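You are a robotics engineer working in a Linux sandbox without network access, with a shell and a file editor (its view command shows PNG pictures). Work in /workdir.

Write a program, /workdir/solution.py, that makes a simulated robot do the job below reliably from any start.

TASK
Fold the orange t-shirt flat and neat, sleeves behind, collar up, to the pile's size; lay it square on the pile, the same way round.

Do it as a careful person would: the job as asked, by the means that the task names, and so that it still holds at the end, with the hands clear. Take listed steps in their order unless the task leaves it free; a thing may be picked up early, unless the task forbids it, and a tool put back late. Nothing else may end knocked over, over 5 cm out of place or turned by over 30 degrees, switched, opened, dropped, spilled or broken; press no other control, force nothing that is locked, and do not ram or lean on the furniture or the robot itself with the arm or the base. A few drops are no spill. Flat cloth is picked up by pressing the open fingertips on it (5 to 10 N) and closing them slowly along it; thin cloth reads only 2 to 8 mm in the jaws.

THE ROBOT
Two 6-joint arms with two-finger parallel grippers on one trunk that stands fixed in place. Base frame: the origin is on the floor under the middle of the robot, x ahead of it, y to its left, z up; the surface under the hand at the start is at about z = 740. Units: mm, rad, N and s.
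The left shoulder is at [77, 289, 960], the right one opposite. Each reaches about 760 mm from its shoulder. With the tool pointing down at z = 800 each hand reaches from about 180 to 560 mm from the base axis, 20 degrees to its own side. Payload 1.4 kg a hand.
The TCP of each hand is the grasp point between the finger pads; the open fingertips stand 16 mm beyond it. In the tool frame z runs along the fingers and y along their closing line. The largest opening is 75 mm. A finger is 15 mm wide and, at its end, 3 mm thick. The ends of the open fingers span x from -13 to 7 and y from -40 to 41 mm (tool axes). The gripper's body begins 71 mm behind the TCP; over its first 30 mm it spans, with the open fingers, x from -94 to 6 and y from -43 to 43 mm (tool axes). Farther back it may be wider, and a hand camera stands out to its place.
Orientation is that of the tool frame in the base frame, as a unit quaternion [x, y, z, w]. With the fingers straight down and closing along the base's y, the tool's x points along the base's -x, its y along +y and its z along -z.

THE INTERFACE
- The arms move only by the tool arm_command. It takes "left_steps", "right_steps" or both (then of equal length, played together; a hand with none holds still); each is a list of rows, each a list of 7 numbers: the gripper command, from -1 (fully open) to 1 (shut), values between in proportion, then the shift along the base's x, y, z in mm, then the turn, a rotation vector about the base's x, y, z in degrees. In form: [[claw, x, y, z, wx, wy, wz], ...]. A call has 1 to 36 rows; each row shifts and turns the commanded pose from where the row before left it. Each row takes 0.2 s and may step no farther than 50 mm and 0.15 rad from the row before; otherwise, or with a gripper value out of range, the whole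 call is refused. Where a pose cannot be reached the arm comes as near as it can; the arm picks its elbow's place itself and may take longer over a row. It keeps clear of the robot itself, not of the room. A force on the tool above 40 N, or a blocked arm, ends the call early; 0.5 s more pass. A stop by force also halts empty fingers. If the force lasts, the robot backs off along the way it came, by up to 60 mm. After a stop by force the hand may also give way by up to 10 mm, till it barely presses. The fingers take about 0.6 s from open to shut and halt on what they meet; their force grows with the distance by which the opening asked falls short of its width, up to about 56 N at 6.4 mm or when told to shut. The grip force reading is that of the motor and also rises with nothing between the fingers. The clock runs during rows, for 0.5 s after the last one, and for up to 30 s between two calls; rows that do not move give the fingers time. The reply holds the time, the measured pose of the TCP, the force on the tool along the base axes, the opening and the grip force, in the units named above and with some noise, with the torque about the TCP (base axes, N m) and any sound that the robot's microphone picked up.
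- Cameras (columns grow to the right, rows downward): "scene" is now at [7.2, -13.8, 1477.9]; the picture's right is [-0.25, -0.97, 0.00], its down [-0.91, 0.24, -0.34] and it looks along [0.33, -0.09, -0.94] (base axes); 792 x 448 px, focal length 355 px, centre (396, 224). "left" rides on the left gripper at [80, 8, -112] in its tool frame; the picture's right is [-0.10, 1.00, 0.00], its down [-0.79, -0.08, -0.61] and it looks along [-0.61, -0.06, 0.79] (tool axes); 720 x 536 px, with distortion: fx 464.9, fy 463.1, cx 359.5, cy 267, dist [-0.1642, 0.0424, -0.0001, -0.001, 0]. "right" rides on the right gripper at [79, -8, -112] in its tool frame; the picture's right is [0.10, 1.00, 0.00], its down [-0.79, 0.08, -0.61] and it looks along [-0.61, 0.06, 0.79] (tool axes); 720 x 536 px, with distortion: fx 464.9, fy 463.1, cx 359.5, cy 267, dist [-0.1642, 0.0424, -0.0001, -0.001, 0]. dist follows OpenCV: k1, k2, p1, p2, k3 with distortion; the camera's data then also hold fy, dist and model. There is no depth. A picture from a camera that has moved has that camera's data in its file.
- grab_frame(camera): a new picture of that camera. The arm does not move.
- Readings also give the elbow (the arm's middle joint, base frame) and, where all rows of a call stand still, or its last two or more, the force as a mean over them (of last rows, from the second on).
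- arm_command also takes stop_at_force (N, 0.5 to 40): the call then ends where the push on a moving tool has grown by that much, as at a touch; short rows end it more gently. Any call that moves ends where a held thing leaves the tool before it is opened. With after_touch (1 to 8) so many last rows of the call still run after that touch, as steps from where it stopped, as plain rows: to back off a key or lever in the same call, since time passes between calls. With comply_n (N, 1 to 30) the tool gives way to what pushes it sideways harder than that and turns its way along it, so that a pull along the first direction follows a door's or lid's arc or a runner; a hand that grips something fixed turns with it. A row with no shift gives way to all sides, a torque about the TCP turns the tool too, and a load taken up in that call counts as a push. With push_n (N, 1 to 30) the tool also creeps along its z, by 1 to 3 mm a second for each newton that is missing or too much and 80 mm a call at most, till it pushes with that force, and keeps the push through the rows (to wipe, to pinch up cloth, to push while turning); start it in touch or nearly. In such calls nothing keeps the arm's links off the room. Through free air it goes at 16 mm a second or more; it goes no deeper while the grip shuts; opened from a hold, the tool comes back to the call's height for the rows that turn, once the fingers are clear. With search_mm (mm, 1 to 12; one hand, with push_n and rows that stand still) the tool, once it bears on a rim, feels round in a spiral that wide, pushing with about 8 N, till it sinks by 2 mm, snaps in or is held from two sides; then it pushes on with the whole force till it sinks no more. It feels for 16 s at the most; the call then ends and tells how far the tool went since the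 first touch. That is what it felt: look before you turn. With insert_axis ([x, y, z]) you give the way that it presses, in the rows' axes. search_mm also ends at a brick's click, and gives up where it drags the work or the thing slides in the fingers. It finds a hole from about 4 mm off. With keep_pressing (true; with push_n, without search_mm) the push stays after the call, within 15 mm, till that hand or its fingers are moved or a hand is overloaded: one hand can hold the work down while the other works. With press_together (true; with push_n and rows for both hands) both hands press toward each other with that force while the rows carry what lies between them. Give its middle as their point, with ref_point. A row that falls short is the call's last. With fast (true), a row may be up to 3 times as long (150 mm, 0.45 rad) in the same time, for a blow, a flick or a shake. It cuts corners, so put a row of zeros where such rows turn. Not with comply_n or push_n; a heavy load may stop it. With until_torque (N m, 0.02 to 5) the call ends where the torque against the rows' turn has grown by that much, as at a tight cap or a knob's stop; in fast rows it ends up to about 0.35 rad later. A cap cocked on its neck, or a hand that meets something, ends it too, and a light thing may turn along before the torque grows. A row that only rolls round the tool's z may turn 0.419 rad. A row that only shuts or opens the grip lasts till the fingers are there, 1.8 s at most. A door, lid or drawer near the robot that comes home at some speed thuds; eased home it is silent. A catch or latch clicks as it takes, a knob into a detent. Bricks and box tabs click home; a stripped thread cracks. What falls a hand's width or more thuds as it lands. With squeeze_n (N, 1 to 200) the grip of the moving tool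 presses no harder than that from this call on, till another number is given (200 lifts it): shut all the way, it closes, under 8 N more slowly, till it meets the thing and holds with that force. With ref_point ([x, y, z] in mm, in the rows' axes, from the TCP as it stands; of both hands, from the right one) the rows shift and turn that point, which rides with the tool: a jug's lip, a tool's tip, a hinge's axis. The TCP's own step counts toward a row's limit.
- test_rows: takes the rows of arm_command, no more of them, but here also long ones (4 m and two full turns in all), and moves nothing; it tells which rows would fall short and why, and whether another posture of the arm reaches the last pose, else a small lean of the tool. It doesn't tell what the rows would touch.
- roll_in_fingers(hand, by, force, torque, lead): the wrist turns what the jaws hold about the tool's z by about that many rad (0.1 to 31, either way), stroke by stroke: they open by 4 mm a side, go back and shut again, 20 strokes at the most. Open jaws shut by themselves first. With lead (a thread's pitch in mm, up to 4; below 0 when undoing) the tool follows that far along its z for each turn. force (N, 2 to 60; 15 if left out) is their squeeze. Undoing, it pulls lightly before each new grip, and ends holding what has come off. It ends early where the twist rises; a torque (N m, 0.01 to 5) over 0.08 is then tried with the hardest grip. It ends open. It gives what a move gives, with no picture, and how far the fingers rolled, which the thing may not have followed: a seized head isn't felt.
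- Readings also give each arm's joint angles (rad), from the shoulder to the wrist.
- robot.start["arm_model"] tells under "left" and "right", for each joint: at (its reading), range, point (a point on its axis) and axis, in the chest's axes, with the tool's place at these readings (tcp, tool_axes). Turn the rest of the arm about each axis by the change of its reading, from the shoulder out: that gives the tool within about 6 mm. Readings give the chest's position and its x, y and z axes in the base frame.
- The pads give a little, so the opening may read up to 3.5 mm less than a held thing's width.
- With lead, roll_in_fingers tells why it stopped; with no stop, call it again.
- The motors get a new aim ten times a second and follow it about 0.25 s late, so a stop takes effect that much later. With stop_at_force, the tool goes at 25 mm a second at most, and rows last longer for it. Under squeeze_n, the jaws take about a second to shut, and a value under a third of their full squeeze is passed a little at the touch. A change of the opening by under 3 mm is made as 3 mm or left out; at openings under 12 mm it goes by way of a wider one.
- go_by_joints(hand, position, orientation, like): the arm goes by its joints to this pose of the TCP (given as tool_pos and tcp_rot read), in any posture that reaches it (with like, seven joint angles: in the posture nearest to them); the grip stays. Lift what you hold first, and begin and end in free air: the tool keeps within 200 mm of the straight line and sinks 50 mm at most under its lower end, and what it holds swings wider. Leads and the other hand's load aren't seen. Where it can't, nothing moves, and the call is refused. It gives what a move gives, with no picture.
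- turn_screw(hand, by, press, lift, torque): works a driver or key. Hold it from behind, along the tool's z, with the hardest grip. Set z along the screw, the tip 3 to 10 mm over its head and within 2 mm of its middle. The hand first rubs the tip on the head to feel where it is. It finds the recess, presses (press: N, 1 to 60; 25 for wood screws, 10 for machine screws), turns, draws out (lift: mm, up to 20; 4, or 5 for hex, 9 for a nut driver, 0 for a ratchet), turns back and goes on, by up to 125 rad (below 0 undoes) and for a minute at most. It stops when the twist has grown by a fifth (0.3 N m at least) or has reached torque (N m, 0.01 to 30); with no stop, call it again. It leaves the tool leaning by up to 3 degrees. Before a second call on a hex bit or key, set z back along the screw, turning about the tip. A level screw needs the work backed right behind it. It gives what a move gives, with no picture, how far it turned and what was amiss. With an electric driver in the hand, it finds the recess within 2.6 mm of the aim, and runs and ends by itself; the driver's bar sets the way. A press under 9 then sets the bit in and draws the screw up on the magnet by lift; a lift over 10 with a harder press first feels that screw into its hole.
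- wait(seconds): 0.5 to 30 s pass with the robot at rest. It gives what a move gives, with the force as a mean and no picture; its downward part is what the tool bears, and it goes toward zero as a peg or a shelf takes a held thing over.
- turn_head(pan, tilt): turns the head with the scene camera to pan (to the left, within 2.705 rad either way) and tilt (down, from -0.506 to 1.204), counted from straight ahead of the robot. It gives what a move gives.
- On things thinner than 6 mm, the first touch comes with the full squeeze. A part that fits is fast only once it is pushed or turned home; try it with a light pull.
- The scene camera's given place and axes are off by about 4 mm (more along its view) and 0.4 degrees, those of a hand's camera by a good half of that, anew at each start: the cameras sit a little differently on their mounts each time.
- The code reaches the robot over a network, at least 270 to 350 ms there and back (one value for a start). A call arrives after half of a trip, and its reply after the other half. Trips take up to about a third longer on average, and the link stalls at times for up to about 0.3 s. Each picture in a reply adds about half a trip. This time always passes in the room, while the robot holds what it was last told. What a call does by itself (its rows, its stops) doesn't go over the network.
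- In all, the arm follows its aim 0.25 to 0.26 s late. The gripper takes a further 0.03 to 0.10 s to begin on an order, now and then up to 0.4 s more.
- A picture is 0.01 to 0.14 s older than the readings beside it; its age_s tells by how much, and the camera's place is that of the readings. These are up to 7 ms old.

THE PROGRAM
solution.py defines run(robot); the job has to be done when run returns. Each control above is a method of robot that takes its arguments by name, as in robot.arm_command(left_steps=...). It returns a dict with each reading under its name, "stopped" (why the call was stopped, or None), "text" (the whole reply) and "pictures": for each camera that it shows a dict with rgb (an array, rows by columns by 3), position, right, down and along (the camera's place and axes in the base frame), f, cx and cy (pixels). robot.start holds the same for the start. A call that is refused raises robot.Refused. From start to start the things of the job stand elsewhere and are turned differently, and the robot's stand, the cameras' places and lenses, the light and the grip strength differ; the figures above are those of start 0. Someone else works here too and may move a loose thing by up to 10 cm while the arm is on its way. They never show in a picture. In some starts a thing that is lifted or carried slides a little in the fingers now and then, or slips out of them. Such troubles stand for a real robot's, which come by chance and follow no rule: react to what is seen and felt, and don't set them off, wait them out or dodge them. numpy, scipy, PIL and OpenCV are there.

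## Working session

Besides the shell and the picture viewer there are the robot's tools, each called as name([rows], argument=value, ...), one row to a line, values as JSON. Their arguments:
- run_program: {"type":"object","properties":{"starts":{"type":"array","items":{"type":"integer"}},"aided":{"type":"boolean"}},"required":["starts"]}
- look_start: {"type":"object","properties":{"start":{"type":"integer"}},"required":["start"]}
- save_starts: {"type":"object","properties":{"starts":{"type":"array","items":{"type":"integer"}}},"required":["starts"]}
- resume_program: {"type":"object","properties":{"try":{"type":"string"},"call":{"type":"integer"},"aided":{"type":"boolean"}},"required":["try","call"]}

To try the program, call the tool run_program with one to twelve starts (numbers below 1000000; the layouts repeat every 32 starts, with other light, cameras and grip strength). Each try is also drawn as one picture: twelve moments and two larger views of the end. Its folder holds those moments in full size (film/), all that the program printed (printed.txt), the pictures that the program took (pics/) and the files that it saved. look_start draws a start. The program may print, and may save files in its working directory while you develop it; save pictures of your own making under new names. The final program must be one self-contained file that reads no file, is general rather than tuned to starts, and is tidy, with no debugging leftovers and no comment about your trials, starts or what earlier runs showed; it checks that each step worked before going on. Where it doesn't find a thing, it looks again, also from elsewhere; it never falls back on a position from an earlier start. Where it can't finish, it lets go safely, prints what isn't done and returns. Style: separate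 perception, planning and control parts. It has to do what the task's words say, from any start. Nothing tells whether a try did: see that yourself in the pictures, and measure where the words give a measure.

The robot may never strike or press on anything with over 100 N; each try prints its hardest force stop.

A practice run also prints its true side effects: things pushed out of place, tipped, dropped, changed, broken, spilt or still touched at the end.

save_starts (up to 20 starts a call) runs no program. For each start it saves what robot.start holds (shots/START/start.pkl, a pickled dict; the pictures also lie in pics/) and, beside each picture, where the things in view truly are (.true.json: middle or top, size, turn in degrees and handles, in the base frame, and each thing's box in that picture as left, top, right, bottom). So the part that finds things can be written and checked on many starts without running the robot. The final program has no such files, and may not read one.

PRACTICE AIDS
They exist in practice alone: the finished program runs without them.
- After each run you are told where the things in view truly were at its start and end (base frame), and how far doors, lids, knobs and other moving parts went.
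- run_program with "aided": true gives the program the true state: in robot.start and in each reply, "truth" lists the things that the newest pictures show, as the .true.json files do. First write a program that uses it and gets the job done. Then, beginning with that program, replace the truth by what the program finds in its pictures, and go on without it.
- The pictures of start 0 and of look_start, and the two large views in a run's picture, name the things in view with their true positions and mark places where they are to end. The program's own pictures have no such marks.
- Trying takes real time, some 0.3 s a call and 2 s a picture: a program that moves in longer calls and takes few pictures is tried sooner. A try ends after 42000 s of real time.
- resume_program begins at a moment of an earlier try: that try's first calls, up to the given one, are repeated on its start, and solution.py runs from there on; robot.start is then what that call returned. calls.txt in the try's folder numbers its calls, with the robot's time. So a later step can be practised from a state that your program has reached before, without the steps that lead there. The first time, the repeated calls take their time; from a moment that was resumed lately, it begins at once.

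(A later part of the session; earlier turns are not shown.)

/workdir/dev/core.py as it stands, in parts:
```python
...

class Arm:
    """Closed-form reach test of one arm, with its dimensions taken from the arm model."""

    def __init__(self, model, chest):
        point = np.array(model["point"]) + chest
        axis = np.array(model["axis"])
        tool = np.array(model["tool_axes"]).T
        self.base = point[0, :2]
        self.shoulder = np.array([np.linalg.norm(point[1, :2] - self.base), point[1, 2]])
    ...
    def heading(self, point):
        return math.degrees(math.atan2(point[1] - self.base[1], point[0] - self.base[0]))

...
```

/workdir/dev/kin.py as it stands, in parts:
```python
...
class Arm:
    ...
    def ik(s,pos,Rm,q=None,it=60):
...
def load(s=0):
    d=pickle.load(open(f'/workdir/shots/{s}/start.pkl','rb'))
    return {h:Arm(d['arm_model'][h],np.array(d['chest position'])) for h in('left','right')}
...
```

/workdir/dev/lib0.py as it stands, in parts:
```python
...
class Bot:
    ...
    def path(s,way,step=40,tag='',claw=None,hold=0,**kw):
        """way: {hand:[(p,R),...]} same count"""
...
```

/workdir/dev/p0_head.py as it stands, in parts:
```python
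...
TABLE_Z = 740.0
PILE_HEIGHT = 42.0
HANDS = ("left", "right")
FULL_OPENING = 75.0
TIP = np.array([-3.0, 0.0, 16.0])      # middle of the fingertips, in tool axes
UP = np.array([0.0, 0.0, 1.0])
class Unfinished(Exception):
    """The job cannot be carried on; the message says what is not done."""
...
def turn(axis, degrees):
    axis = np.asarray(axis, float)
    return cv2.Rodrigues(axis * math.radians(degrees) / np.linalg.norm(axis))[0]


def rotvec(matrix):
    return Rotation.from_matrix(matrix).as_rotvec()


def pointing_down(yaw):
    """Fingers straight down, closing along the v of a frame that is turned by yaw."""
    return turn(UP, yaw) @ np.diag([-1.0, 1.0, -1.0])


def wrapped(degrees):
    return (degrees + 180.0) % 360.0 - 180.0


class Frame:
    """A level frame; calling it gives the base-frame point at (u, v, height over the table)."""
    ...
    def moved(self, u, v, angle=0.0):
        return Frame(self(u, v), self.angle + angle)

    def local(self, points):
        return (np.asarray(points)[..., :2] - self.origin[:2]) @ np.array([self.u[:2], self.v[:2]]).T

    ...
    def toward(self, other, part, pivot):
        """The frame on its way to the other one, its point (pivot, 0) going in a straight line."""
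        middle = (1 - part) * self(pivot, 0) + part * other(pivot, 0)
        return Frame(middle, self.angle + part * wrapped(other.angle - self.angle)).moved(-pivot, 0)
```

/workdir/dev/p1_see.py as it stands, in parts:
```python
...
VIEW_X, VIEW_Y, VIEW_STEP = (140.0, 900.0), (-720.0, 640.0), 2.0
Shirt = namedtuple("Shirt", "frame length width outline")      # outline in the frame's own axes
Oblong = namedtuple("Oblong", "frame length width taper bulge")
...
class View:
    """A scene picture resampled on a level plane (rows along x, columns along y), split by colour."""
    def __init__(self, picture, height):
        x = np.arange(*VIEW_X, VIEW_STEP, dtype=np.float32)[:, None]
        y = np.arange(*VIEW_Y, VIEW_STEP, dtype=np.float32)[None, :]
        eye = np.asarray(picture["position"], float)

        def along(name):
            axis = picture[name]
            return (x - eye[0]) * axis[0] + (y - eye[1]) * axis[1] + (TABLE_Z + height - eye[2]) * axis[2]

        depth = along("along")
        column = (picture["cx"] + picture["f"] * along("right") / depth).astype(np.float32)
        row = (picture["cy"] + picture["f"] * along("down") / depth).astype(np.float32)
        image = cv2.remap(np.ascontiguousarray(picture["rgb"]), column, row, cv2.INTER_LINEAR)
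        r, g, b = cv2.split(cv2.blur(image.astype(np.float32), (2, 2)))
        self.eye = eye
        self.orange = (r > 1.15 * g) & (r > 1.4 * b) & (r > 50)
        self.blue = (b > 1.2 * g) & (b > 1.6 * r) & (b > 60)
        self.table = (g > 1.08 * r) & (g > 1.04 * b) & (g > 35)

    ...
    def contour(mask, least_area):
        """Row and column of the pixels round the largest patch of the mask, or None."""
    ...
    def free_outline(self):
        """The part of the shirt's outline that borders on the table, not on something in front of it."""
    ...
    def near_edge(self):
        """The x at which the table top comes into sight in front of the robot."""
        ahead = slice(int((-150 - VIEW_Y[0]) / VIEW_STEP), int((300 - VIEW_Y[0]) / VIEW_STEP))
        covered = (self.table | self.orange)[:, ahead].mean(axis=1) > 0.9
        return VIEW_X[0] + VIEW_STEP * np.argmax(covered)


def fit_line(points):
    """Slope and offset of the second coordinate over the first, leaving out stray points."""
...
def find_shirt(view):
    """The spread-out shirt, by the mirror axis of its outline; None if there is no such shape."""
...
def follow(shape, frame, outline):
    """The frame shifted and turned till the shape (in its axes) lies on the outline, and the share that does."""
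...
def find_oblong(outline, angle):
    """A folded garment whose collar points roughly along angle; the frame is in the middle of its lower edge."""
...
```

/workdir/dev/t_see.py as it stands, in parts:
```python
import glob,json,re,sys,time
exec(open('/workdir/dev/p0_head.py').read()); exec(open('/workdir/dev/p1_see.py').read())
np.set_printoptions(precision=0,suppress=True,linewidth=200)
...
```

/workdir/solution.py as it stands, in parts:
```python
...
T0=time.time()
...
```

View /tmp/s.png

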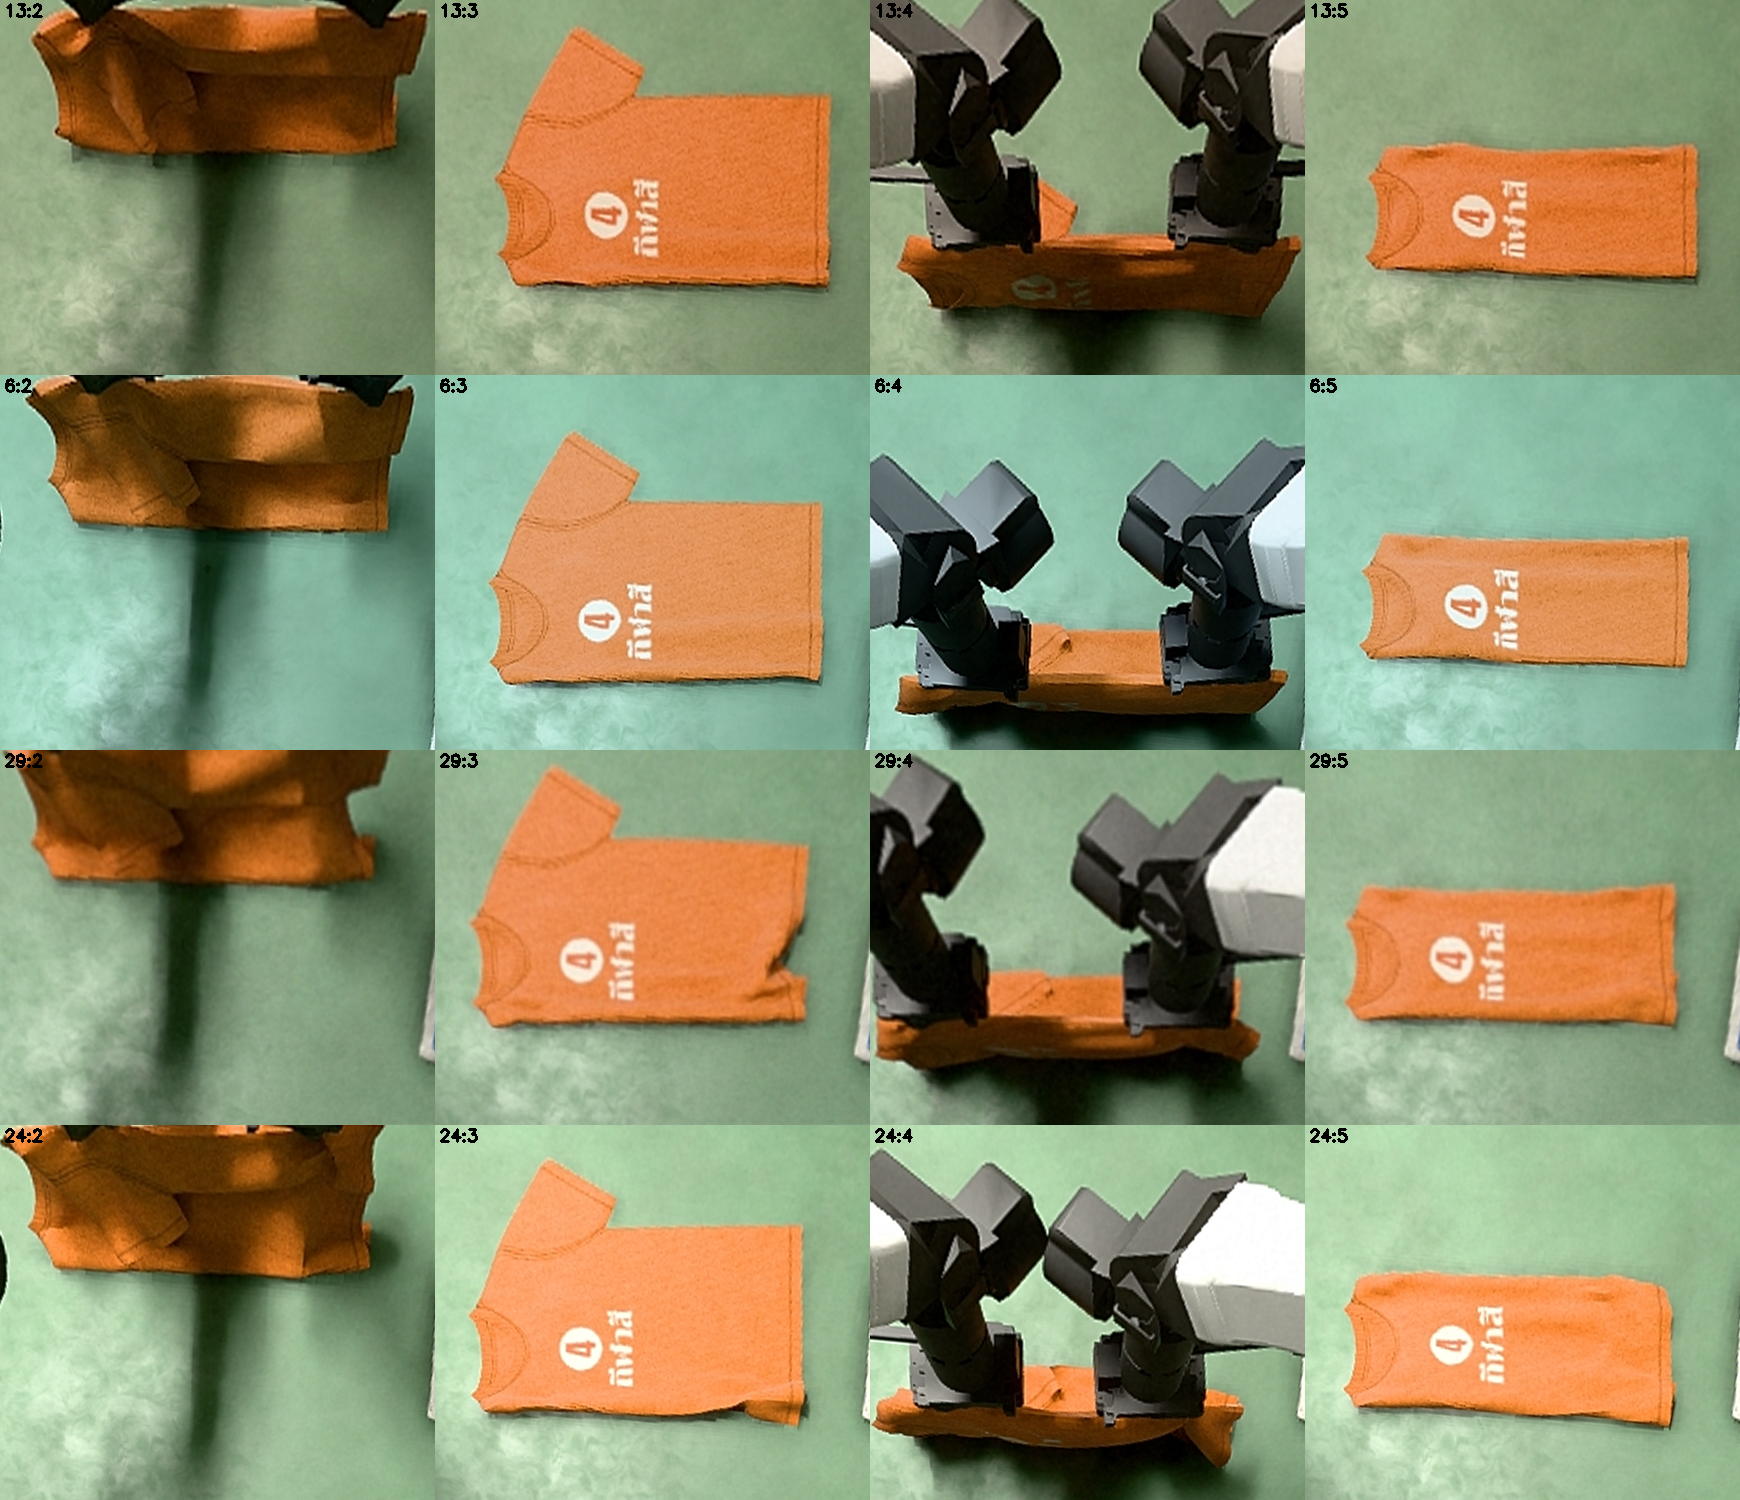

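```bash
cd /workdir; grep -h TEXT runs/*/log.txt | cut -c1-420 | sort | uniq -c | sort -rn | head -12; head -c 1500 runs/008_start13/calls.txt; cat runs/008_start13/printed.txt | head -20
```

```text
     13    TEXT ['stops so far: 1, the hardest at 46 N']
      7    TEXT ['stops so far: 1']
      1    TEXT ['the left forearm leant on something, up to 7 N']
      1    TEXT ['the left forearm leant on something, up to 15 N']
      1    TEXT ['stops so far: 1, the hardest at 46 N', 'stopped in row 9 (left hand): the force on the tool passed its limit at 46 N (the readings are from after the stop); the commanded pose is now the measured one']
      1    TEXT ['stops so far: 1, the hardest at 46 N', 'stopped in row 10 (right hand): the held thing left the tool; the commanded pose is now the measured one']
      1    TEXT ['stops so far: 1', "stopped in row 3 (right hand): the arm was blocked (arm near the robot's body); the commanded pose is now the measured one"]
      1    TEXT ['right hand out of reach, approached as far as the arm can: row 7 (row 7: the arm would meet the other arm; short by 6.0 mm and 0.0 rad)', 'the left forearm leant on something, up to 11 N']
      1    TEXT ['right hand out of reach, approached as far as the arm can: row 3 (row 3: the arm would meet the other arm; short by 12.0 mm and 0.0 rad)']
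      1    TEXT ['right hand out of reach, approached as far as the arm can: row 3 (row 3: the arm would meet the other arm; short by 12.0 mm and 0.0 rad)', 'the left forearm leant on something, up to 8 N']
      1    TEXT ['right hand out of reach, approached as far as the arm can: row 2 (row 2: the arm would meet the other arm; short by 20.0 mm and 0.0 rad)', 'the left forearm leant on something, up to 14 N']
      1    TEXT ['left hand out of reach, approached as far as the arm can: row 9 (row 9: joint 6 at its end (1 is at the shoulder); short by 5.0 mm and 0.035 rad)']
1 1.4 s turn_head
2 8.4 s arm_command
3 10.0 s arm_command
4 14.0 s arm_command
5 14.3 s grab_frame
6 19.8 s arm_command
7 22.2 s arm_command
8 22.6 s grab_frame
9 25.4 s arm_command
10 27.7 s arm_command
11 29.9 s arm_command
12 30.2 s grab_frame
13 35.9 s arm_command
14 38.5 s arm_command
15 38.9 s grab_frame
16 41.7 s arm_command
17 43.9 s arm_command
18 46.4 s arm_command
19 46.7 s grab_frame
20 52.8 s arm_command
21 56.0 s arm_command
22 56.4 s grab_frame
23 56.8 s grab_frame
24 60.2 s arm_command
25 60.6 s grab_frame
26 65.3 s arm_command
27 65.6 s grab_frame
28 66.2 s grab_frame
29 68.8 s arm_command
30 70.9 s arm_command
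31 71.2 s grab_frame
```

```bash
cd /workdir/dev; cat >> p1_see.py <<'E'
def find_fingertip(picture, tip, tool):
    """Where the shut fingers, read to be at tip, appear to end on the level plane through them; or None."""
    height = tip[2] - TABLE_Z
    image = View(picture, height).image.max(axis=2)
    row, column = np.round((tip[:2] - [VIEW_X[0], VIEW_Y[0]]) / VIEW_STEP).astype(int)
    patch = cv2.resize(image[row - 20:row + 21, column - 20:column + 21], None, fx=4, fy=4,
                       interpolation=cv2.INTER_CUBIC)
    dark = patch < 0.6 * np.percentile(patch, 2) + 0.4 * np.percentile(patch, 55)
    pixels = View.contour(dark, 4000)
    if pixels is None:
        return None
    points = View.points((pixels - 1.5) / 4 + [row - 20, column - 20])
    sight = tip - picture["position"]
    forward = (tool[:, 2] - sight * tool[2, 2] / sight[2])[:2]
    ahead = points @ forward / np.linalg.norm(forward)
    seen = points[ahead > ahead.max() - 3].mean(axis=0)
    return seen if np.linalg.norm(seen - tip[:2]) < 25 else None


class Eyes:
    """The scene camera, with its place corrected so that it agrees with the hands."""

    def __init__(self, robot):
        self.robot = robot
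        self.offset = np.zeros(3)
        self.face()

    def face(self, pan=-0.1, tilt=1.1):
        self.robot.turn_head(pan=pan, tilt=tilt)

    def picture(self):
        picture = dict(self.robot.grab_frame(camera="scene")["pictures"]["scene"])
        picture["position"] = np.asarray(picture["position"], float) - self.offset
        return picture

    def look(self, height):
        return View(self.picture(), height)

    def calibrate(self, poses):
        """Takes out the offset between the shut fingertips as read and as seen."""
        picture = self.picture()
        seen = [(find_fingertip(picture, tip, tool), tip[:2]) for tip, tool in poses]
        offsets = [point - tip for point, tip in seen if point is not None]
        log('calibration', offsets)  #DEV
        if offsets:
            self.offset[:2] += np.mean(offsets, axis=0)
        return bool(offsets)


E
python - <<'E'
s=open('/workdir/dev/p1_see.py').read()
s=s.replace("""        r, g, b = cv2.split(cv2.blur(image.astype(np.float32), (2, 2)))
        self.eye = eye
""","""        self.image = cv2.blur(image.astype(np.float32), (2, 2))
        r, g, b = cv2.split(self.image)
""")
open('/workdir/dev/p1_see.py','w').write(s)
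core=open('/workdir/dev/core.py').read()
arm=core[core.index('class Arm:'):]
open('/workdir/dev/p2_arm.py','w').write('''# ---------------------------------------------------------------- control

Key = namedtuple("Key", "tip tool opening step", defaults=(None, None, 45.0))     # None: as before


'''+arm+'''
    def sink(self, tip, force):
        """How far the aim must lie under a surface for this soft arm to press on it with that force."""
        radius = np.linalg.norm(tip[:2] - self.base)
        return float(np.clip(force / 0.7 * (radius / 290.0) ** 1.4, 7.0, 32.0))


class Hands:
    """Moves the fingertips of one or both hands through key poses."""

    def __init__(self, robot):
        self.robot = robot
        self.reading = robot.start
        chest = np.array(self.reading["chest position"])
        self.arms = {hand: Arm(self.reading["arm_model"][hand], chest) for hand in HANDS}
        self.aim = {hand: Key(*self.pose(hand), min(self.width(hand), FULL_OPENING)) for hand in HANDS}

    def pose(self, hand):
        tool = Rotation.from_quat(self.reading[hand + "_tcp_rot"]).as_matrix()
        return np.array(self.reading[hand + "_tool_pos"], float) + tool @ TIP, tool

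    def width(self, hand):
        return float(self.reading[hand + "_width"])

    def holds(self, hand):
        return self.width(hand) >= 1.3

    def reachable(self, hand, key):
        tool = self.arms[hand].leaned(key.tip, key.tool)
        if tool is None: log('!!! no reach', hand, key.tip)  #DEV
        return key if tool is None else key._replace(tool=tool)

    def between(self, starts, goals):
        """The poses of the rows from starts to goals, each within the limits of one row."""
        turns = {hand: rotvec(goal.tool @ starts[hand].tool.T) for hand, goal in goals.items()}
        count = max(max(math.ceil(np.linalg.norm(goal.tip - starts[hand].tip) / goal.step - 1e-6),
                        math.ceil(np.linalg.norm(turns[hand]) / 0.135), 1) for hand, goal in goals.items())
        return [{hand: self.reachable(hand, Key(
            (1 - part) * starts[hand].tip + part * goal.tip,
            cv2.Rodrigues(part * turns[hand])[0] @ starts[hand].tool,
            (1 - part) * starts[hand].opening + part * goal.opening)) for hand, goal in goals.items()}
            for part in np.arange(1, count + 1) / count]

    @staticmethod
    def rows(starts, goals):
        """One row for each hand, or as many equal ones as the limits of a row ask for."""
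        steps = {hand: (goal.tip - goal.tool @ TIP - starts[hand].tip + starts[hand].tool @ TIP,
                        rotvec(goal.tool @ starts[hand].tool.T)) for hand, goal in goals.items()}
        count = max(max(math.ceil(np.linalg.norm(shift) / 49.5), math.ceil(np.linalg.norm(spin) / 0.148), 1)
                    for shift, spin in steps.values())
        return [{hand: [float(np.clip(1 - 2 * goals[hand].opening / FULL_OPENING, -1, 1)),
                        *map(float, shift / count), *map(float, np.degrees(spin / count))]
                 for hand, (shift, spin) in steps.items()}] * count

    def move(self, keys):
        """Plays the keys (a list for each hand). False if a stop or a row that fell short cut the move off."""
        poses, last = [], self.aim
        for step in zip(*keys.values()):
            goals = {hand: self.reachable(hand, Key(
                np.asarray(key.tip, float), last[hand].tool if key.tool is None else key.tool,
                last[hand].opening if key.opening is None else key.opening, key.step))
                for hand, key in zip(keys, step)}
            poses += self.between(last, goals)
            last = goals
        while poses:
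            rows = []
            while poses and len(rows) + len(more := self.rows(self.aim, poses[0])) <= 36:
                rows += more
                self.aim.update(poses.pop(0))
            self.reading = self.robot.arm_command(
                **{hand + "_steps": [row[hand] for row in rows] for hand in keys})
            report(self, len(rows))  #DEV
            if self.reading["stopped"] or "out of reach" in self.reading["text"]:
                for hand in keys:
                    self.aim[hand] = Key(*self.pose(hand), self.aim[hand].opening)
                return False
        return True

    def go(self, keys):
        """Like move, but after a cut it carries on to the keys that are left."""
        while not self.move(keys):
            hand, own = next(iter(keys.items()))
            nearest = int(np.argmin([np.linalg.norm(key.tip - self.aim[hand].tip) for key in own]))
            if nearest == len(own) - 1:
                return False
            keys = {hand: own[nearest + 1:] for hand, own in keys.items()}
        return True

    def hover(self, spots, height=20.0):
        """Brings the fingertips from above to just over the spots (a Key for each hand)."""
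        return self.move({hand: [spot._replace(tip=spot.tip + 85 * UP, step=50.0),
                                 spot._replace(tip=spot.tip + height * UP, step=35.0)]
                          for hand, spot in spots.items()})

    def pinch(self, spots, shifts, force):
        """Presses the open fingertips on the spots and shuts them slowly, the hand moving by its shift meanwhile.

        The aim bobs a little, since a row that stands still would wait for the fingers.
        """
        keys = {}
        for hand, spot in spots.items():
            drift = (self.aim[hand].tip - self.pose(hand)[0]) * [0.6, 0.6, 0.0]
            low = spot.tip + drift - self.arms[hand].sink(spot.tip, force) * UP
            openings = [*np.arange(spot.opening - 7, 9, -7), 0.0, 0.0, 0.0]
            keys[hand] = [Key(low, spot.tool, spot.opening, 11.0), Key(low - 1.2 * UP)]
            keys[hand] += [Key(low + shifts[hand] * (1 - opening / spot.opening) + 1.2 * (-1) ** i * UP, None, opening)
                           for i, opening in enumerate(openings)]
        self.move(keys)
        return [hand for hand in spots if not self.holds(hand)]

    def release(self, hands, opening=30.0, away=None):
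        """Opens the fingers where they are, then lifts them off the cloth."""
        keys = {}
        for hand in hands:
            tip = self.aim[hand].tip
            tip = np.array([tip[0], tip[1], max(tip[2], self.pose(hand)[0][2] - 6)])
            back = np.zeros(3) if away is None else away[hand]
            keys[hand] = [Key(tip + 1.2 * i * UP, None, opening) for i in (1, 2, 3)]
            keys[hand] += [Key(tip + 35 * UP + 0.4 * back, step=17.0), Key(tip + 100 * UP + back)]
        self.go(keys)

    def park(self, hands=HANDS):
        """Takes the hands out of the camera's view of the table."""
        places = {"left": Key(np.array([280.0, 490.0, 900.0]), pointing_down(-45), None, 50.0),
                  "right": Key(np.array([215.0, -490.0, 950.0]), pointing_down(20), None, 50.0)}
        ways = {"left": np.array([330.0, 330.0, 900.0]), "right": np.array([330.0, -330.0, 930.0])}
        self.go({hand: [Key(ways[hand], None, None, 50.0)._replace(tool=pointing_down(self.clear_yaw(hand))),
                        places[hand]] for hand in hands})

    def clear_yaw(self, hand):
        across = self.aim[hand].tool[:, 1]
        return float(np.clip(math.degrees(math.atan2(-across[0], across[1])), -70, 70))


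''')
E
cat > p3_job.py <<'E'
# ---------------------------------------------------------------- planning

SIDE_GRIPS = {"left": 0.825, "right": 0.115}      # along the shirt, as parts of its length


def level_tool(arm, tip, yaw):
    """Fingers down, leaning no more than the reach needs, if possible with both fingertips at one height."""
    tool = pointing_down(yaw)
    leaned = arm.leaned(tip + 15 * UP, tool, tool[:, 1])
    if leaned is None or leaned[2, 2] > -math.cos(math.radians(35)):
        leaned = arm.leaned(tip + 15 * UP, tool)
    return tool if leaned is None else leaned


def leaning(tool, direction, degrees):
    """The tool tipped so that its fingers point partly along the level direction."""
    return turn(np.cross(direction, UP), degrees) @ tool


def work_place(edge, pile):
    """Where the shirt's hem is to lie for folding: collar to the left, on the table, clear of the pile."""
    left_most = max(pile.frame(u, pile.width / 2)[1] for u in (0, pile.length))
    return Frame((max(412.0, edge + 165), max(-185.0, left_most + 62)), 94)


def plan_slide(arms, start, goal, points, yaws, opening, pivot, force=6.0):
    """Keys that press on the garment's points and slide it, flat, from the frame start to goal."""
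    keys = {hand: [] for hand in points}
    for part in np.linspace(0, 1, 7):
        frame = start.toward(goal, part, pivot)
        for hand, point in points.items():
            tip = frame(*point)
            tool = pointing_down(yaws[hand] + wrapped(frame.angle - start.angle))
            keys[hand].append(Key(tip - arms[hand].sink(tip, force) * UP, tool, opening, 32.0 if part else 11.0))
    return keys


def plan_side_fold(arms, frame, side, grips, travel):
    """Spots, lift and lay-down that fold one side under; grips gives each hand's (u, |v|) on the fold line."""
    spots, lift, lay = {}, {}, {}
    opening = 45.0
    for hand, (u, v) in grips.items():
        tip = frame(u, side * v)
        tool = level_tool(arms[hand], tip, frame.angle - (180 if hand == "left" else 0))
        spots[hand] = Key(tip, tool, opening)
        inner = v - opening / 2 + 2
        over, high = P['top']
        lift[hand] = [Key(frame(u, side * (inner - back), height), tool, None, 40.0)
                      for back, height in ((4, 22), (0.45 * over, 0.8 * high), (over, high))]
        lay[hand] = [Key(frame(u, side * (inner + out), height), tool, None, 30.0)
                     for out, height in ((-0.5 * over, 0.5 * high + 4), (travel - 25, 20), (travel, 10))]
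    return spots, lift, lay


# ---------------------------------------------------------------- the job

class Job:
    def __init__(self, robot):
        self.hands = Hands(robot)
        self.eyes = Eyes(robot)
        self.arms = self.hands.arms

    def calibrate(self):
        spots = {"left": Key(np.array([400.0, 130.0, 800.0]), leaning(pointing_down(-90), -np.eye(3)[1], 30), 0.0),
                 "right": Key(np.array([400.0, -110.0, 800.0]), leaning(pointing_down(90), np.eye(3)[1], 30), 0.0)}
        self.hands.go({hand: [spot] for hand, spot in spots.items()})
        self.eyes.calibrate([self.hands.pose(hand) for hand in HANDS])
        self.hands.park()

    def see_pile(self, picture):
        view = View(picture, PILE_HEIGHT - 8)
        pile = find_oblong(view.outline(view.blue), 0)
        log('pile', pile and (pile.frame(pile.length / 2, 0), round(pile.frame.angle, 1), np.round(pile[1:])))  #DEV
        return pile

    def see_shirt(self, view):
        shirt = find_shirt(view)
        log('shirt', shirt and (shirt.frame.origin, round(shirt.frame.angle, 1), round(shirt.length), round(shirt.width)))  #DEV
        if shirt is None:
            raise Unfinished("the shirt is not seen lying spread out")
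        return shirt

    def slide(self, keys):
        spots = {hand: own[0]._replace(tip=np.append(own[0].tip[:2], TABLE_Z)) for hand, own in keys.items()}
        if self.hands.hover(spots):
            self.hands.go(keys)
        self.hands.go({hand: [Key(self.hands.aim[hand].tip * [1, 1, 0] + (TABLE_Z + height) * UP, step=step)
                              for height, step in ((20, 20.0), (95, 45.0))] for hand in keys})
        self.hands.park()

    def grip(self, spots, shifts, force=9.0):
        """Pinches the cloth at the spots, again and harder with a hand that comes up empty."""
        empty = list(spots)
        for _ in range(3):
            if not self.hands.hover({hand: spots[hand] for hand in empty}):
                return False
            empty = self.hands.pinch({hand: spots[hand] for hand in empty}, shifts, force)
            if not empty:
                return True
            self.hands.release(empty, spots[empty[0]].opening)
            force += 4
        return False

    def turn_shirt(self, shirt, goal):
        frame = shirt.frame
        right_v = -0.315 * shirt.width
        right_u = float(np.clip((262 - frame(0, right_v)[0]) / max(frame.u[0], 0.5), 55, 130))
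        points = {"left": (0.7 * shirt.length, 0.45 * shirt.width), "right": (right_u, right_v)}
        yaws = {hand: self.arms[hand].heading(frame(*points[hand])) - (30 if hand == "left" else 100) for hand in HANDS}
        self.slide(plan_slide(self.arms, frame, goal, points, yaws, 0.0, shirt.length / 2))

    def fold_side(self, shirt, frame, side, lines, travel):
        grips = {hand: (SIDE_GRIPS[hand] * shirt.length, lines[hand]) for hand in HANDS}
        spots, lift, lay = plan_side_fold(self.arms, frame, side, grips, travel)
        if not self.grip(spots, {hand: -side * 20 * frame.v for hand in HANDS}):
            raise Unfinished("the shirt's side could not be pinched up")
        self.hands.go(lift)
        self.hands.go(lay)
        self.hands.release(HANDS)
        self.hands.park()

    def see_oblong(self, height, angle):
        view = self.eyes.look(height)
        oblong = find_oblong(view.outline(view.orange), angle)
        log('oblong', oblong and (oblong.frame.origin, round(oblong.frame.angle, 1), np.round(oblong[1:])))  #DEV
        if oblong is None:
            raise Unfinished("the folded shirt is not seen")
        return oblong

    def make_strip(self):
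        self.calibrate()
        picture = self.eyes.picture()
        view = View(picture, 2)
        self.pile, self.edge = self.see_pile(picture), view.near_edge()
        self.turn_shirt(self.see_shirt(view), work_place(self.edge, self.pile))
        shirt = self.see_shirt(self.eyes.look(2))
        self.fold_side(shirt, shirt.frame, 1, dict.fromkeys(HANDS, P['vA']), P['drag'][0])
        outline = self.eyes.look(4).free_outline()
        frame, share = follow(shirt.outline[shirt.outline[:, 1] < 50], shirt.frame, outline)
        own = frame.local(outline)
        edge = fit_line(own[(own[:, 0] > 30) & (own[:, 0] < 0.85 * shirt.length) & (own[:, 1] > 40)])
        log('foldA', frame.origin, round(frame.angle, 1), round(share, 2), np.polyval(edge, [50, 365]))  #DEV
        slant = float(np.clip(edge[0], -0.04, 0.04))
        lines = {hand: P['vB'] - 0.5 * slant * (SIDE_GRIPS[hand] - 0.5) * shirt.length for hand in HANDS}
        self.fold_side(shirt, frame, -1, lines, P['drag'][1])
        return self.see_oblong(8, 90)


E
cat > e7.py <<'E'
import time,sys
np.set_printoptions(precision=0, suppress=True, linewidth=200)
LOG=open('log.txt','w'); T0=time.time()
def log(*a): print(*a,file=LOG,flush=True)
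def report(s,n):
    L=s.reading; f=sys._getframe(2); names=[]
    while f and len(names)<3:
        if f.f_code.co_name not in('go','move'): names.append(f.f_code.co_name)
        f=f.f_back
    o=f"[{time.time()-T0:.0f}s t={L['time']:.1f}] {'<'.join(names[:2])}({n}) {L['stopped'] or ''}"
    for h in HANDS:
        p,R=s.pose(h)
        o+=f" | {h[0]} {p} e{p-s.aim[h].tip} r{np.degrees(rotvec(R@s.aim[h].tool.T))} F{np.array(L[h+'_ft_force'])} w{L[h+'_width']} g{L[h+'_finger_force']}"
    log(o)
    extra=[l for l in L['text'].split('\n') if not l.startswith(('left_','right_','time','chest','head','left joints','right joints','truth'))]
    if extra: log('   TEXT',extra)
class Spy:
    def __init__(s,r): s.r=r; s.n=0
    def __getattr__(s,k): return getattr(s.r,k)
    def grab_frame(s,camera):
        o=s.r.grab_frame(camera=camera); T=o.get('truth') or []
        if camera=='scene': s.n+=1
        log('snap',camera,s.n,[{k:t[k] for k in t if k in('own_corners','neck','top_z','centre','yaw')} for t in T if 'white' not in t['name']])
        return o
def snap(j): j.eyes.picture()
def turn_back(j,strip):
    F=strip.frame; mid=strip.length/2
    G=Frame((max(440,j.edge+205),20),P['phi']-3).moved(-mid,0)
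    pts={'left':(mid+115,0),'right':(mid-125,0)}
    j.slide(plan_slide(j.arms,F,G,pts,{'left':F.angle-180+P['lyaw'],'right':F.angle},75. if P['open'] else 0.,mid))
    return j.see_oblong(8,P['phi'])
def half(j,strip):
    F=strip.frame; um=strip.length/2-4; W=strip.width; H=j.hands; sg={'left':1,'right':-1}; spots={}; shifts={}; vs={}
    for h,s in sg.items():
        if P['half']=='G1':
            v=W/2-20; R=leaning(pointing_down(F.angle-90*s),-s*F.v,P['splay']); w=40.
            spots[h]=Key(F(um,s*v),R,w); shifts[h]=np.zeros(3); vs[h]=v
        else:
            w=P['wh']; v=W/2-P['inside']+w/2
            R=pointing_down(F.angle+(-160 if h=='left' and P['phi'] is not None and P['half']=='G2t' else -180 if h=='left' else 0)) if F.angle>60 else pointing_down(F.angle)
            if F.angle>60:
                R=leaning(R,-s*F.u,P['splay'])
                R=j.arms[h].leaned(F(um,s*v,15),R,F.v)
            else: R=leaning(R,-s*F.v,P['splay'])
            dz=abs(R[2,1])*w/2
            spots[h]=Key(F(um,s*v,dz),R,w); shifts[h]=-s*F.v*w/2*.7-dz*UP; vs[h]=v-w/2*.6
    if not j.grip(spots,shifts): raise Unfinished('half grip')
    L=um+16
    if P['half']=='G2':
        K=F.moved(um+30-L-25,0)
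    else:
        ang=j.pile.frame.angle if P['carry']=='side' else P['phi']
        xf=float(np.clip(j.pile.frame(0,330)[0],max(j.edge+25,275),320)) if P['carry']=='side' else max(j.edge+25,290)
        K=Frame((xf,max(-40,j.pile.frame(115,0)[1]+320) if P['carry']=='side' else F(um-200,0)[1]),ang)
    def tool(h,fr,end=False):
        R=turn(UP,wrapped(fr.angle-F.angle))@spots[h].tool
        if P['half']=='G2t' and end: R=leaning(pointing_down(fr.angle+(-150 if h=='left' else 0)),-sg[h]*fr.v,15)
        return R
    up={h:[Key(F(um+2,s*vs[h],25),None,None,25.),Key(F(um+20,s*vs[h],L*.75),None,None,38.)] for h,s in sg.items()}
    for h,s in sg.items():
        if P['half']=='G2t':
            up[h].append(Key(F(um+10,s*vs[h],L+22),None,None,38.))
            M=Frame((F(um,0)+K(L+15,0))/2,(F.angle+K.angle)/2); up[h].append(Key(M(0,s*vs[h],L+22),leaning(pointing_down(M.angle+(-155 if h=='left' else 0)),-s*M.v,15),None,38.))
        up[h].append(Key(K(L+25,s*vs[h],L+6),tool(h,K,True),None,38.))
    H.go(up); snap(j)
    H.go({h:[Key(K(L-15,s*vs[h],L-28),None,None,25.),Key(K(28,s*vs[h],30),tool(h,K,True),None,30.),Key(K(0,s*vs[h],17),None,None,20.)] for h,s in sg.items()})
    H.release(HANDS,P['wrel'],{h:s*K.v*(20 if P['half']!='G2' else 0) for h,s in sg.items()})
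    H.park()
    return j.see_oblong(16,K.angle)
def edge_grip(j,edge,inward,yaw):
    w=P['wc']; a=P['scoop']; R=leaning(pointing_down(yaw),inward,a); c,s=math.cos(math.radians(a)),math.sin(math.radians(a))
    tip=edge+inward*(w/2*c-P['outside'])+w/2*s*UP
    if not j.grip({'right':Key(tip,R,w)},{'right':inward*w/2*c*P['follow']-w/2*s*UP},P['fc']): raise Unfinished('edge grip')
    return R
def carry_hang(j,pk,pile):
    F=pk.frame; H=j.hands; h='right'; arm=j.arms[h]; Q=pile.frame.moved(pile.length/2,0)
    sgn=-90 if Q.angle-arm.heading(Q(0,0))>-12 or F.angle>60 else 90
    R=edge_grip(j,F(0,0),F.u,F.angle+sgn); p=H.aim[h].tip
    R0=pointing_down(F.angle+sgn)
    H.go({h:[Key(F(22,0,35),R,None,25.),Key(F(110,0,185),R0,None,35.),Key(F(min(190,P['fwd']),0,300),R0,None,35.)]}); snap(j)
    R=pointing_down(Q.angle+sgn); top=PILE_HEIGHT; end=-pk.length/2+P['eoff']
    far=min(P['over'],210)
    H.go({h:[Key(Q(far,0,top+250),R,None,35.)]}); snap(j)
    Re=leaning(R,Q.u,float(np.clip(Q(end,0)[0]-215,-22,0 if Q(end,0)[0]<260 else P['leanc'])))
    H.go({h:[Key(Q(far-10,0,top+190),R,None,25.),Key(Q(50,0,top+100),R,None,28.),Key(Q(end+25,0,top+28),Re,None,25.),Key(Q(end,0,top+18),Re,None,15.)]})
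    H.release([h],50.,{h:np.array([20.,0,0])}); H.park([h]); snap(j)
def carry_side(j,pk,pile):
    F=pk.frame; H=j.hands; h='right'; Q=pile.frame.moved(pile.length/2,0); u=pk.length*.5
    R=edge_grip(j,F(u,-pk.width/2),F.v,F.angle); hh=P['hs']; top=PILE_HEIGHT
    R2=turn(UP,Q.angle-F.angle)@R
    H.go({h:[Key(F(u,-pk.width/2+15,35),R,None,25.),Key(F(u,-pk.width/2+15,hh),R,None,30.),Key(Q(0,95+10,hh),R2,None,30.)]}); snap(j)
    H.go({h:[Key(Q(0,20,max(hh-20,top+45)),R2,None,28.),Key(Q(0,-pk.width/2+35,top+35),R2,None,25.),Key(Q(0,-pk.width/2+10,top+18),R2,None,18.)]})
    H.release([h],50.,{h:-Q.v*20}); H.park([h]); snap(j)
D=dict(top=(205,150),vA=108,vB=92,drag=(28,10),phi=25,open=True,lyaw=25,half='G1',splay=28,wh=36.,inside=28,wrel=34.,carry='hang',
       wc=40.,scoop=0,outside=10,follow=.7,fc=7,fwd=150,over=210,eoff=8,leanc=0,hs=110)
VAR={29:dict(carry='side',scoop=25),
     24:dict(carry='side',scoop=40,hs=140,open=False),
     13:dict(scoop=20),
     6:dict(half='G2r',splay=25),
     22:dict(open=False,wc=50.),
     11:dict(over=160,leanc=20),
     3:dict(half='G2r',splay=15,carry='side',scoop=0,hs=90),
     4:dict(half='G2',splay=25,scoop=40,fwd=120),
     8:dict(half='G2',splay=25,scoop=0,wh=30.,inside=22,fwd=120),
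     25:dict(half='G2',splay=30,scoop=25,fwd=120,wh=44.,inside=34),
     1:dict(half='G2t',splay=25,carry='side',scoop=25),
     19:dict(half='G2t',splay=25,scoop=0)}
HEM={29:(205,40),1:(254,120),25:(205,58),13:(207,-10),4:(193,27),6:(231,7),22:(220,104),24:(240,82),19:(172,2),11:(349,71),8:(266,-46),3:(306,91)}
P={}
def pick(robot):
    t=next(t for t in robot.start['truth'] if 'orange' in t['name']); hem=np.mean(t['own_corners'][:2],0)[:2]
    P.update({**D,**VAR[min(HEM,key=lambda k:np.linalg.norm(hem-HEM[k]))]}); log(P)
def rest(j,strip):
    if P['half'] in('G1','G2r'): strip=turn_back(j,strip)
    pk=half(j,strip); pile=j.see_pile(j.eyes.picture()) or j.pile
    (carry_hang if P['carry']=='hang' else carry_side)(j,pk,pile)
def run(robot):
    pick(robot); j=Job(Spy(robot))
    try: rest(j,j.make_strip())
    except Unfinished as e: log('UNFINISHED',e); print('unfinished:',e)
E
cat > dry.py <<'E'
# dry run: every pose is kept over the cloth, perception after the first look is predicted
_move=Hands.move
def _dry_move(s,keys):
    def up(k):
        t=np.array(k.tip,float); floor=TABLE_Z+(22 if t[1]>JOB[0].ypile else 62)+(abs(k.tool[2,1])*20 if k.tool is not None else 8)
        t[2]=max(t[2],floor+(t[2]%2.4)); return k._replace(tip=t)
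    return _move(s,{h:[up(k) for k in own] for h,own in keys.items()})
Hands.move=_dry_move
Hands.holds=lambda s,h:True
JOB=[]
def snap(j): pass
def run(robot):
    pick(robot); j=Job(Spy(robot)); JOB.append(j); j.ypile=-1000
    j.calibrate(); picture=j.eyes.picture(); view=View(picture,2)
    j.pile,j.edge=j.see_pile(picture),view.near_edge(); shirt=j.see_shirt(view); G=work_place(j.edge,j.pile); j.ypile=G.origin[1]-20
    j.turn_shirt(shirt,G); F=Frame(G.origin+[-2,-12,0],90)
    j.fold_side(shirt,F,1,dict.fromkeys(HANDS,P['vA']),P['drag'][0]); F=F.moved(0,20)
    j.fold_side(shirt,F,-1,dict.fromkeys(HANDS,P['vB']),P['drag'][1])
    strip=Oblong(F,440,185,0,0)
    def see(height,angle):
        f=sys._getframe(1).f_locals
        return Oblong(f['K'],232,185,0,0) if 'K' in f else Oblong(Frame(f['G'].origin,P['phi']),440,185,0,0)
    j.see_oblong=see
    rest(j,strip)
E
cat p0_head.py p1_see.py p2_arm.py p3_job.py e7.py dry.py > ../solution.py
cat > fake.py <<'E'
# kinematic stand-in for the robot: checks row limits and reach
import sys,pickle,json,glob,numpy as np,cv2
from scipy.spatial.transform import Rotation as Rot
sys.path.insert(0,'/workdir/dev')
import kin
class Fake:
    class Refused(Exception): pass
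    def __init__(s,n,pic=None):
        s.start=pickle.load(open(f'/workdir/shots/{n}/start.pkl','rb')); s.start['truth']=json.load(open(f'/workdir/shots/{n}/pics/000_scene.true.json'))['things']
        s.st=dict(s.start); s.st['stopped']=None; s.arms=kin.load(n); s.q={h:s.arms[h].q0 for h in s.arms}; s.n=n; s.pic=pic
    def arm_command(s,left_steps=None,right_steps=None,**kw):
        s.st=dict(s.st)
        for h,rr in(('left',left_steps),('right',right_steps)):
            if rr is None: continue
            assert 1<=len(rr)<=36; n=len(rr)
            p=np.array(s.st[h+'_tool_pos']);R=Rot.from_quat(s.st[h+'_tcp_rot'])
            for r in rr:
                assert -1<=r[0]<=1 and np.linalg.norm(r[1:4])<=50.0001 and np.radians(np.linalg.norm(r[4:]))<=.15,r
                p=p+r[1:4];R=Rot.from_rotvec(np.radians(r[4:]))*R
                s.q[h],e=s.arms[h].ik(p,R.as_matrix(),s.q[h])
                if e>2: print('!!! unreachable',s.n,'t=%.1f'%s.st['time'],h,p.round(),round(e))
            s.st[h+'_tool_pos']=list(p);s.st[h+'_tcp_rot']=list(R.as_quat()); s.st[h+'_width']=max(5,(1-rr[-1][0])*37.5)
        s.st['time']+=.2*n+.8
        return s.st
    def grab_frame(s,camera):
        s.st['time']+=.45; s.st=dict(s.st)
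        d=s.pic or f'/workdir/shots/{s.n}/pics/000_scene'; c={k:np.array(v) for k,v in json.load(open(d+'.json')).items()}; c['rgb']=cv2.imread(d+'.png')[...,::-1].copy()
        s.st['pictures']={'scene':c,'right':c,'left':c}; return s.st
    def turn_head(s,**k): return s.st
    def wait(s,**k): return s.st
if __name__=='__main__':
    sys.path.insert(0,'/workdir'); import solution as S
    for n in sys.argv[1:]:
        f=Fake(int(n)); T=f.start['truth']; o=[t for t in T if 'orange' in t['name']][0]; b=[t for t in T if 'orange' not in t['name']][0]
        c=np.array(o['own_corners'])[:,:2]; hem=c[:2].mean(0); d=np.array(o['neck'][:2])-hem
        S.Job.see_pile=lambda s,p:S.Oblong(S.Frame(b['centre'],b['yaw']+90).moved(-114,0),229,189,0,0)
        S.Job.see_shirt=lambda s,v:S.Shirt(S.Frame(hem,np.degrees(np.arctan2(d[1],d[0]))),442,332,None)
        S.View.near_edge=lambda s:max(190,hem[0]-75); S.Eyes.calibrate=lambda s,p:True
        if hasattr(S,'JOB'): S.JOB.clear()
        S.log('== start',n); S.run(f); print(n,'time',round(f.st['time']))
E
python fake.py 29 24 13 6 22 11 3 4 8 25 1 19 2>&1 | awk '!s[$1$2$3$4$5]++' | head -80; grep '!!!\|==' log.txt | head -40
```

```text
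29 time 100
24 time 102
13 time 108
6 time 107
22 time 107
11 time 107
3 time 105
4 time 96
8 time 97
25 time 97
!!! unreachable 1 t=61.5 left [533.  34. 993.] 11
!!! unreachable 1 t=66.5 left [520.  34. 981.] 8
1 time 94
19 time 98
== start 29
== start 24
== start 13
== start 6
== start 22
== start 11
== start 3
== start 4
== start 8
== start 25
== start 1
== start 19
```

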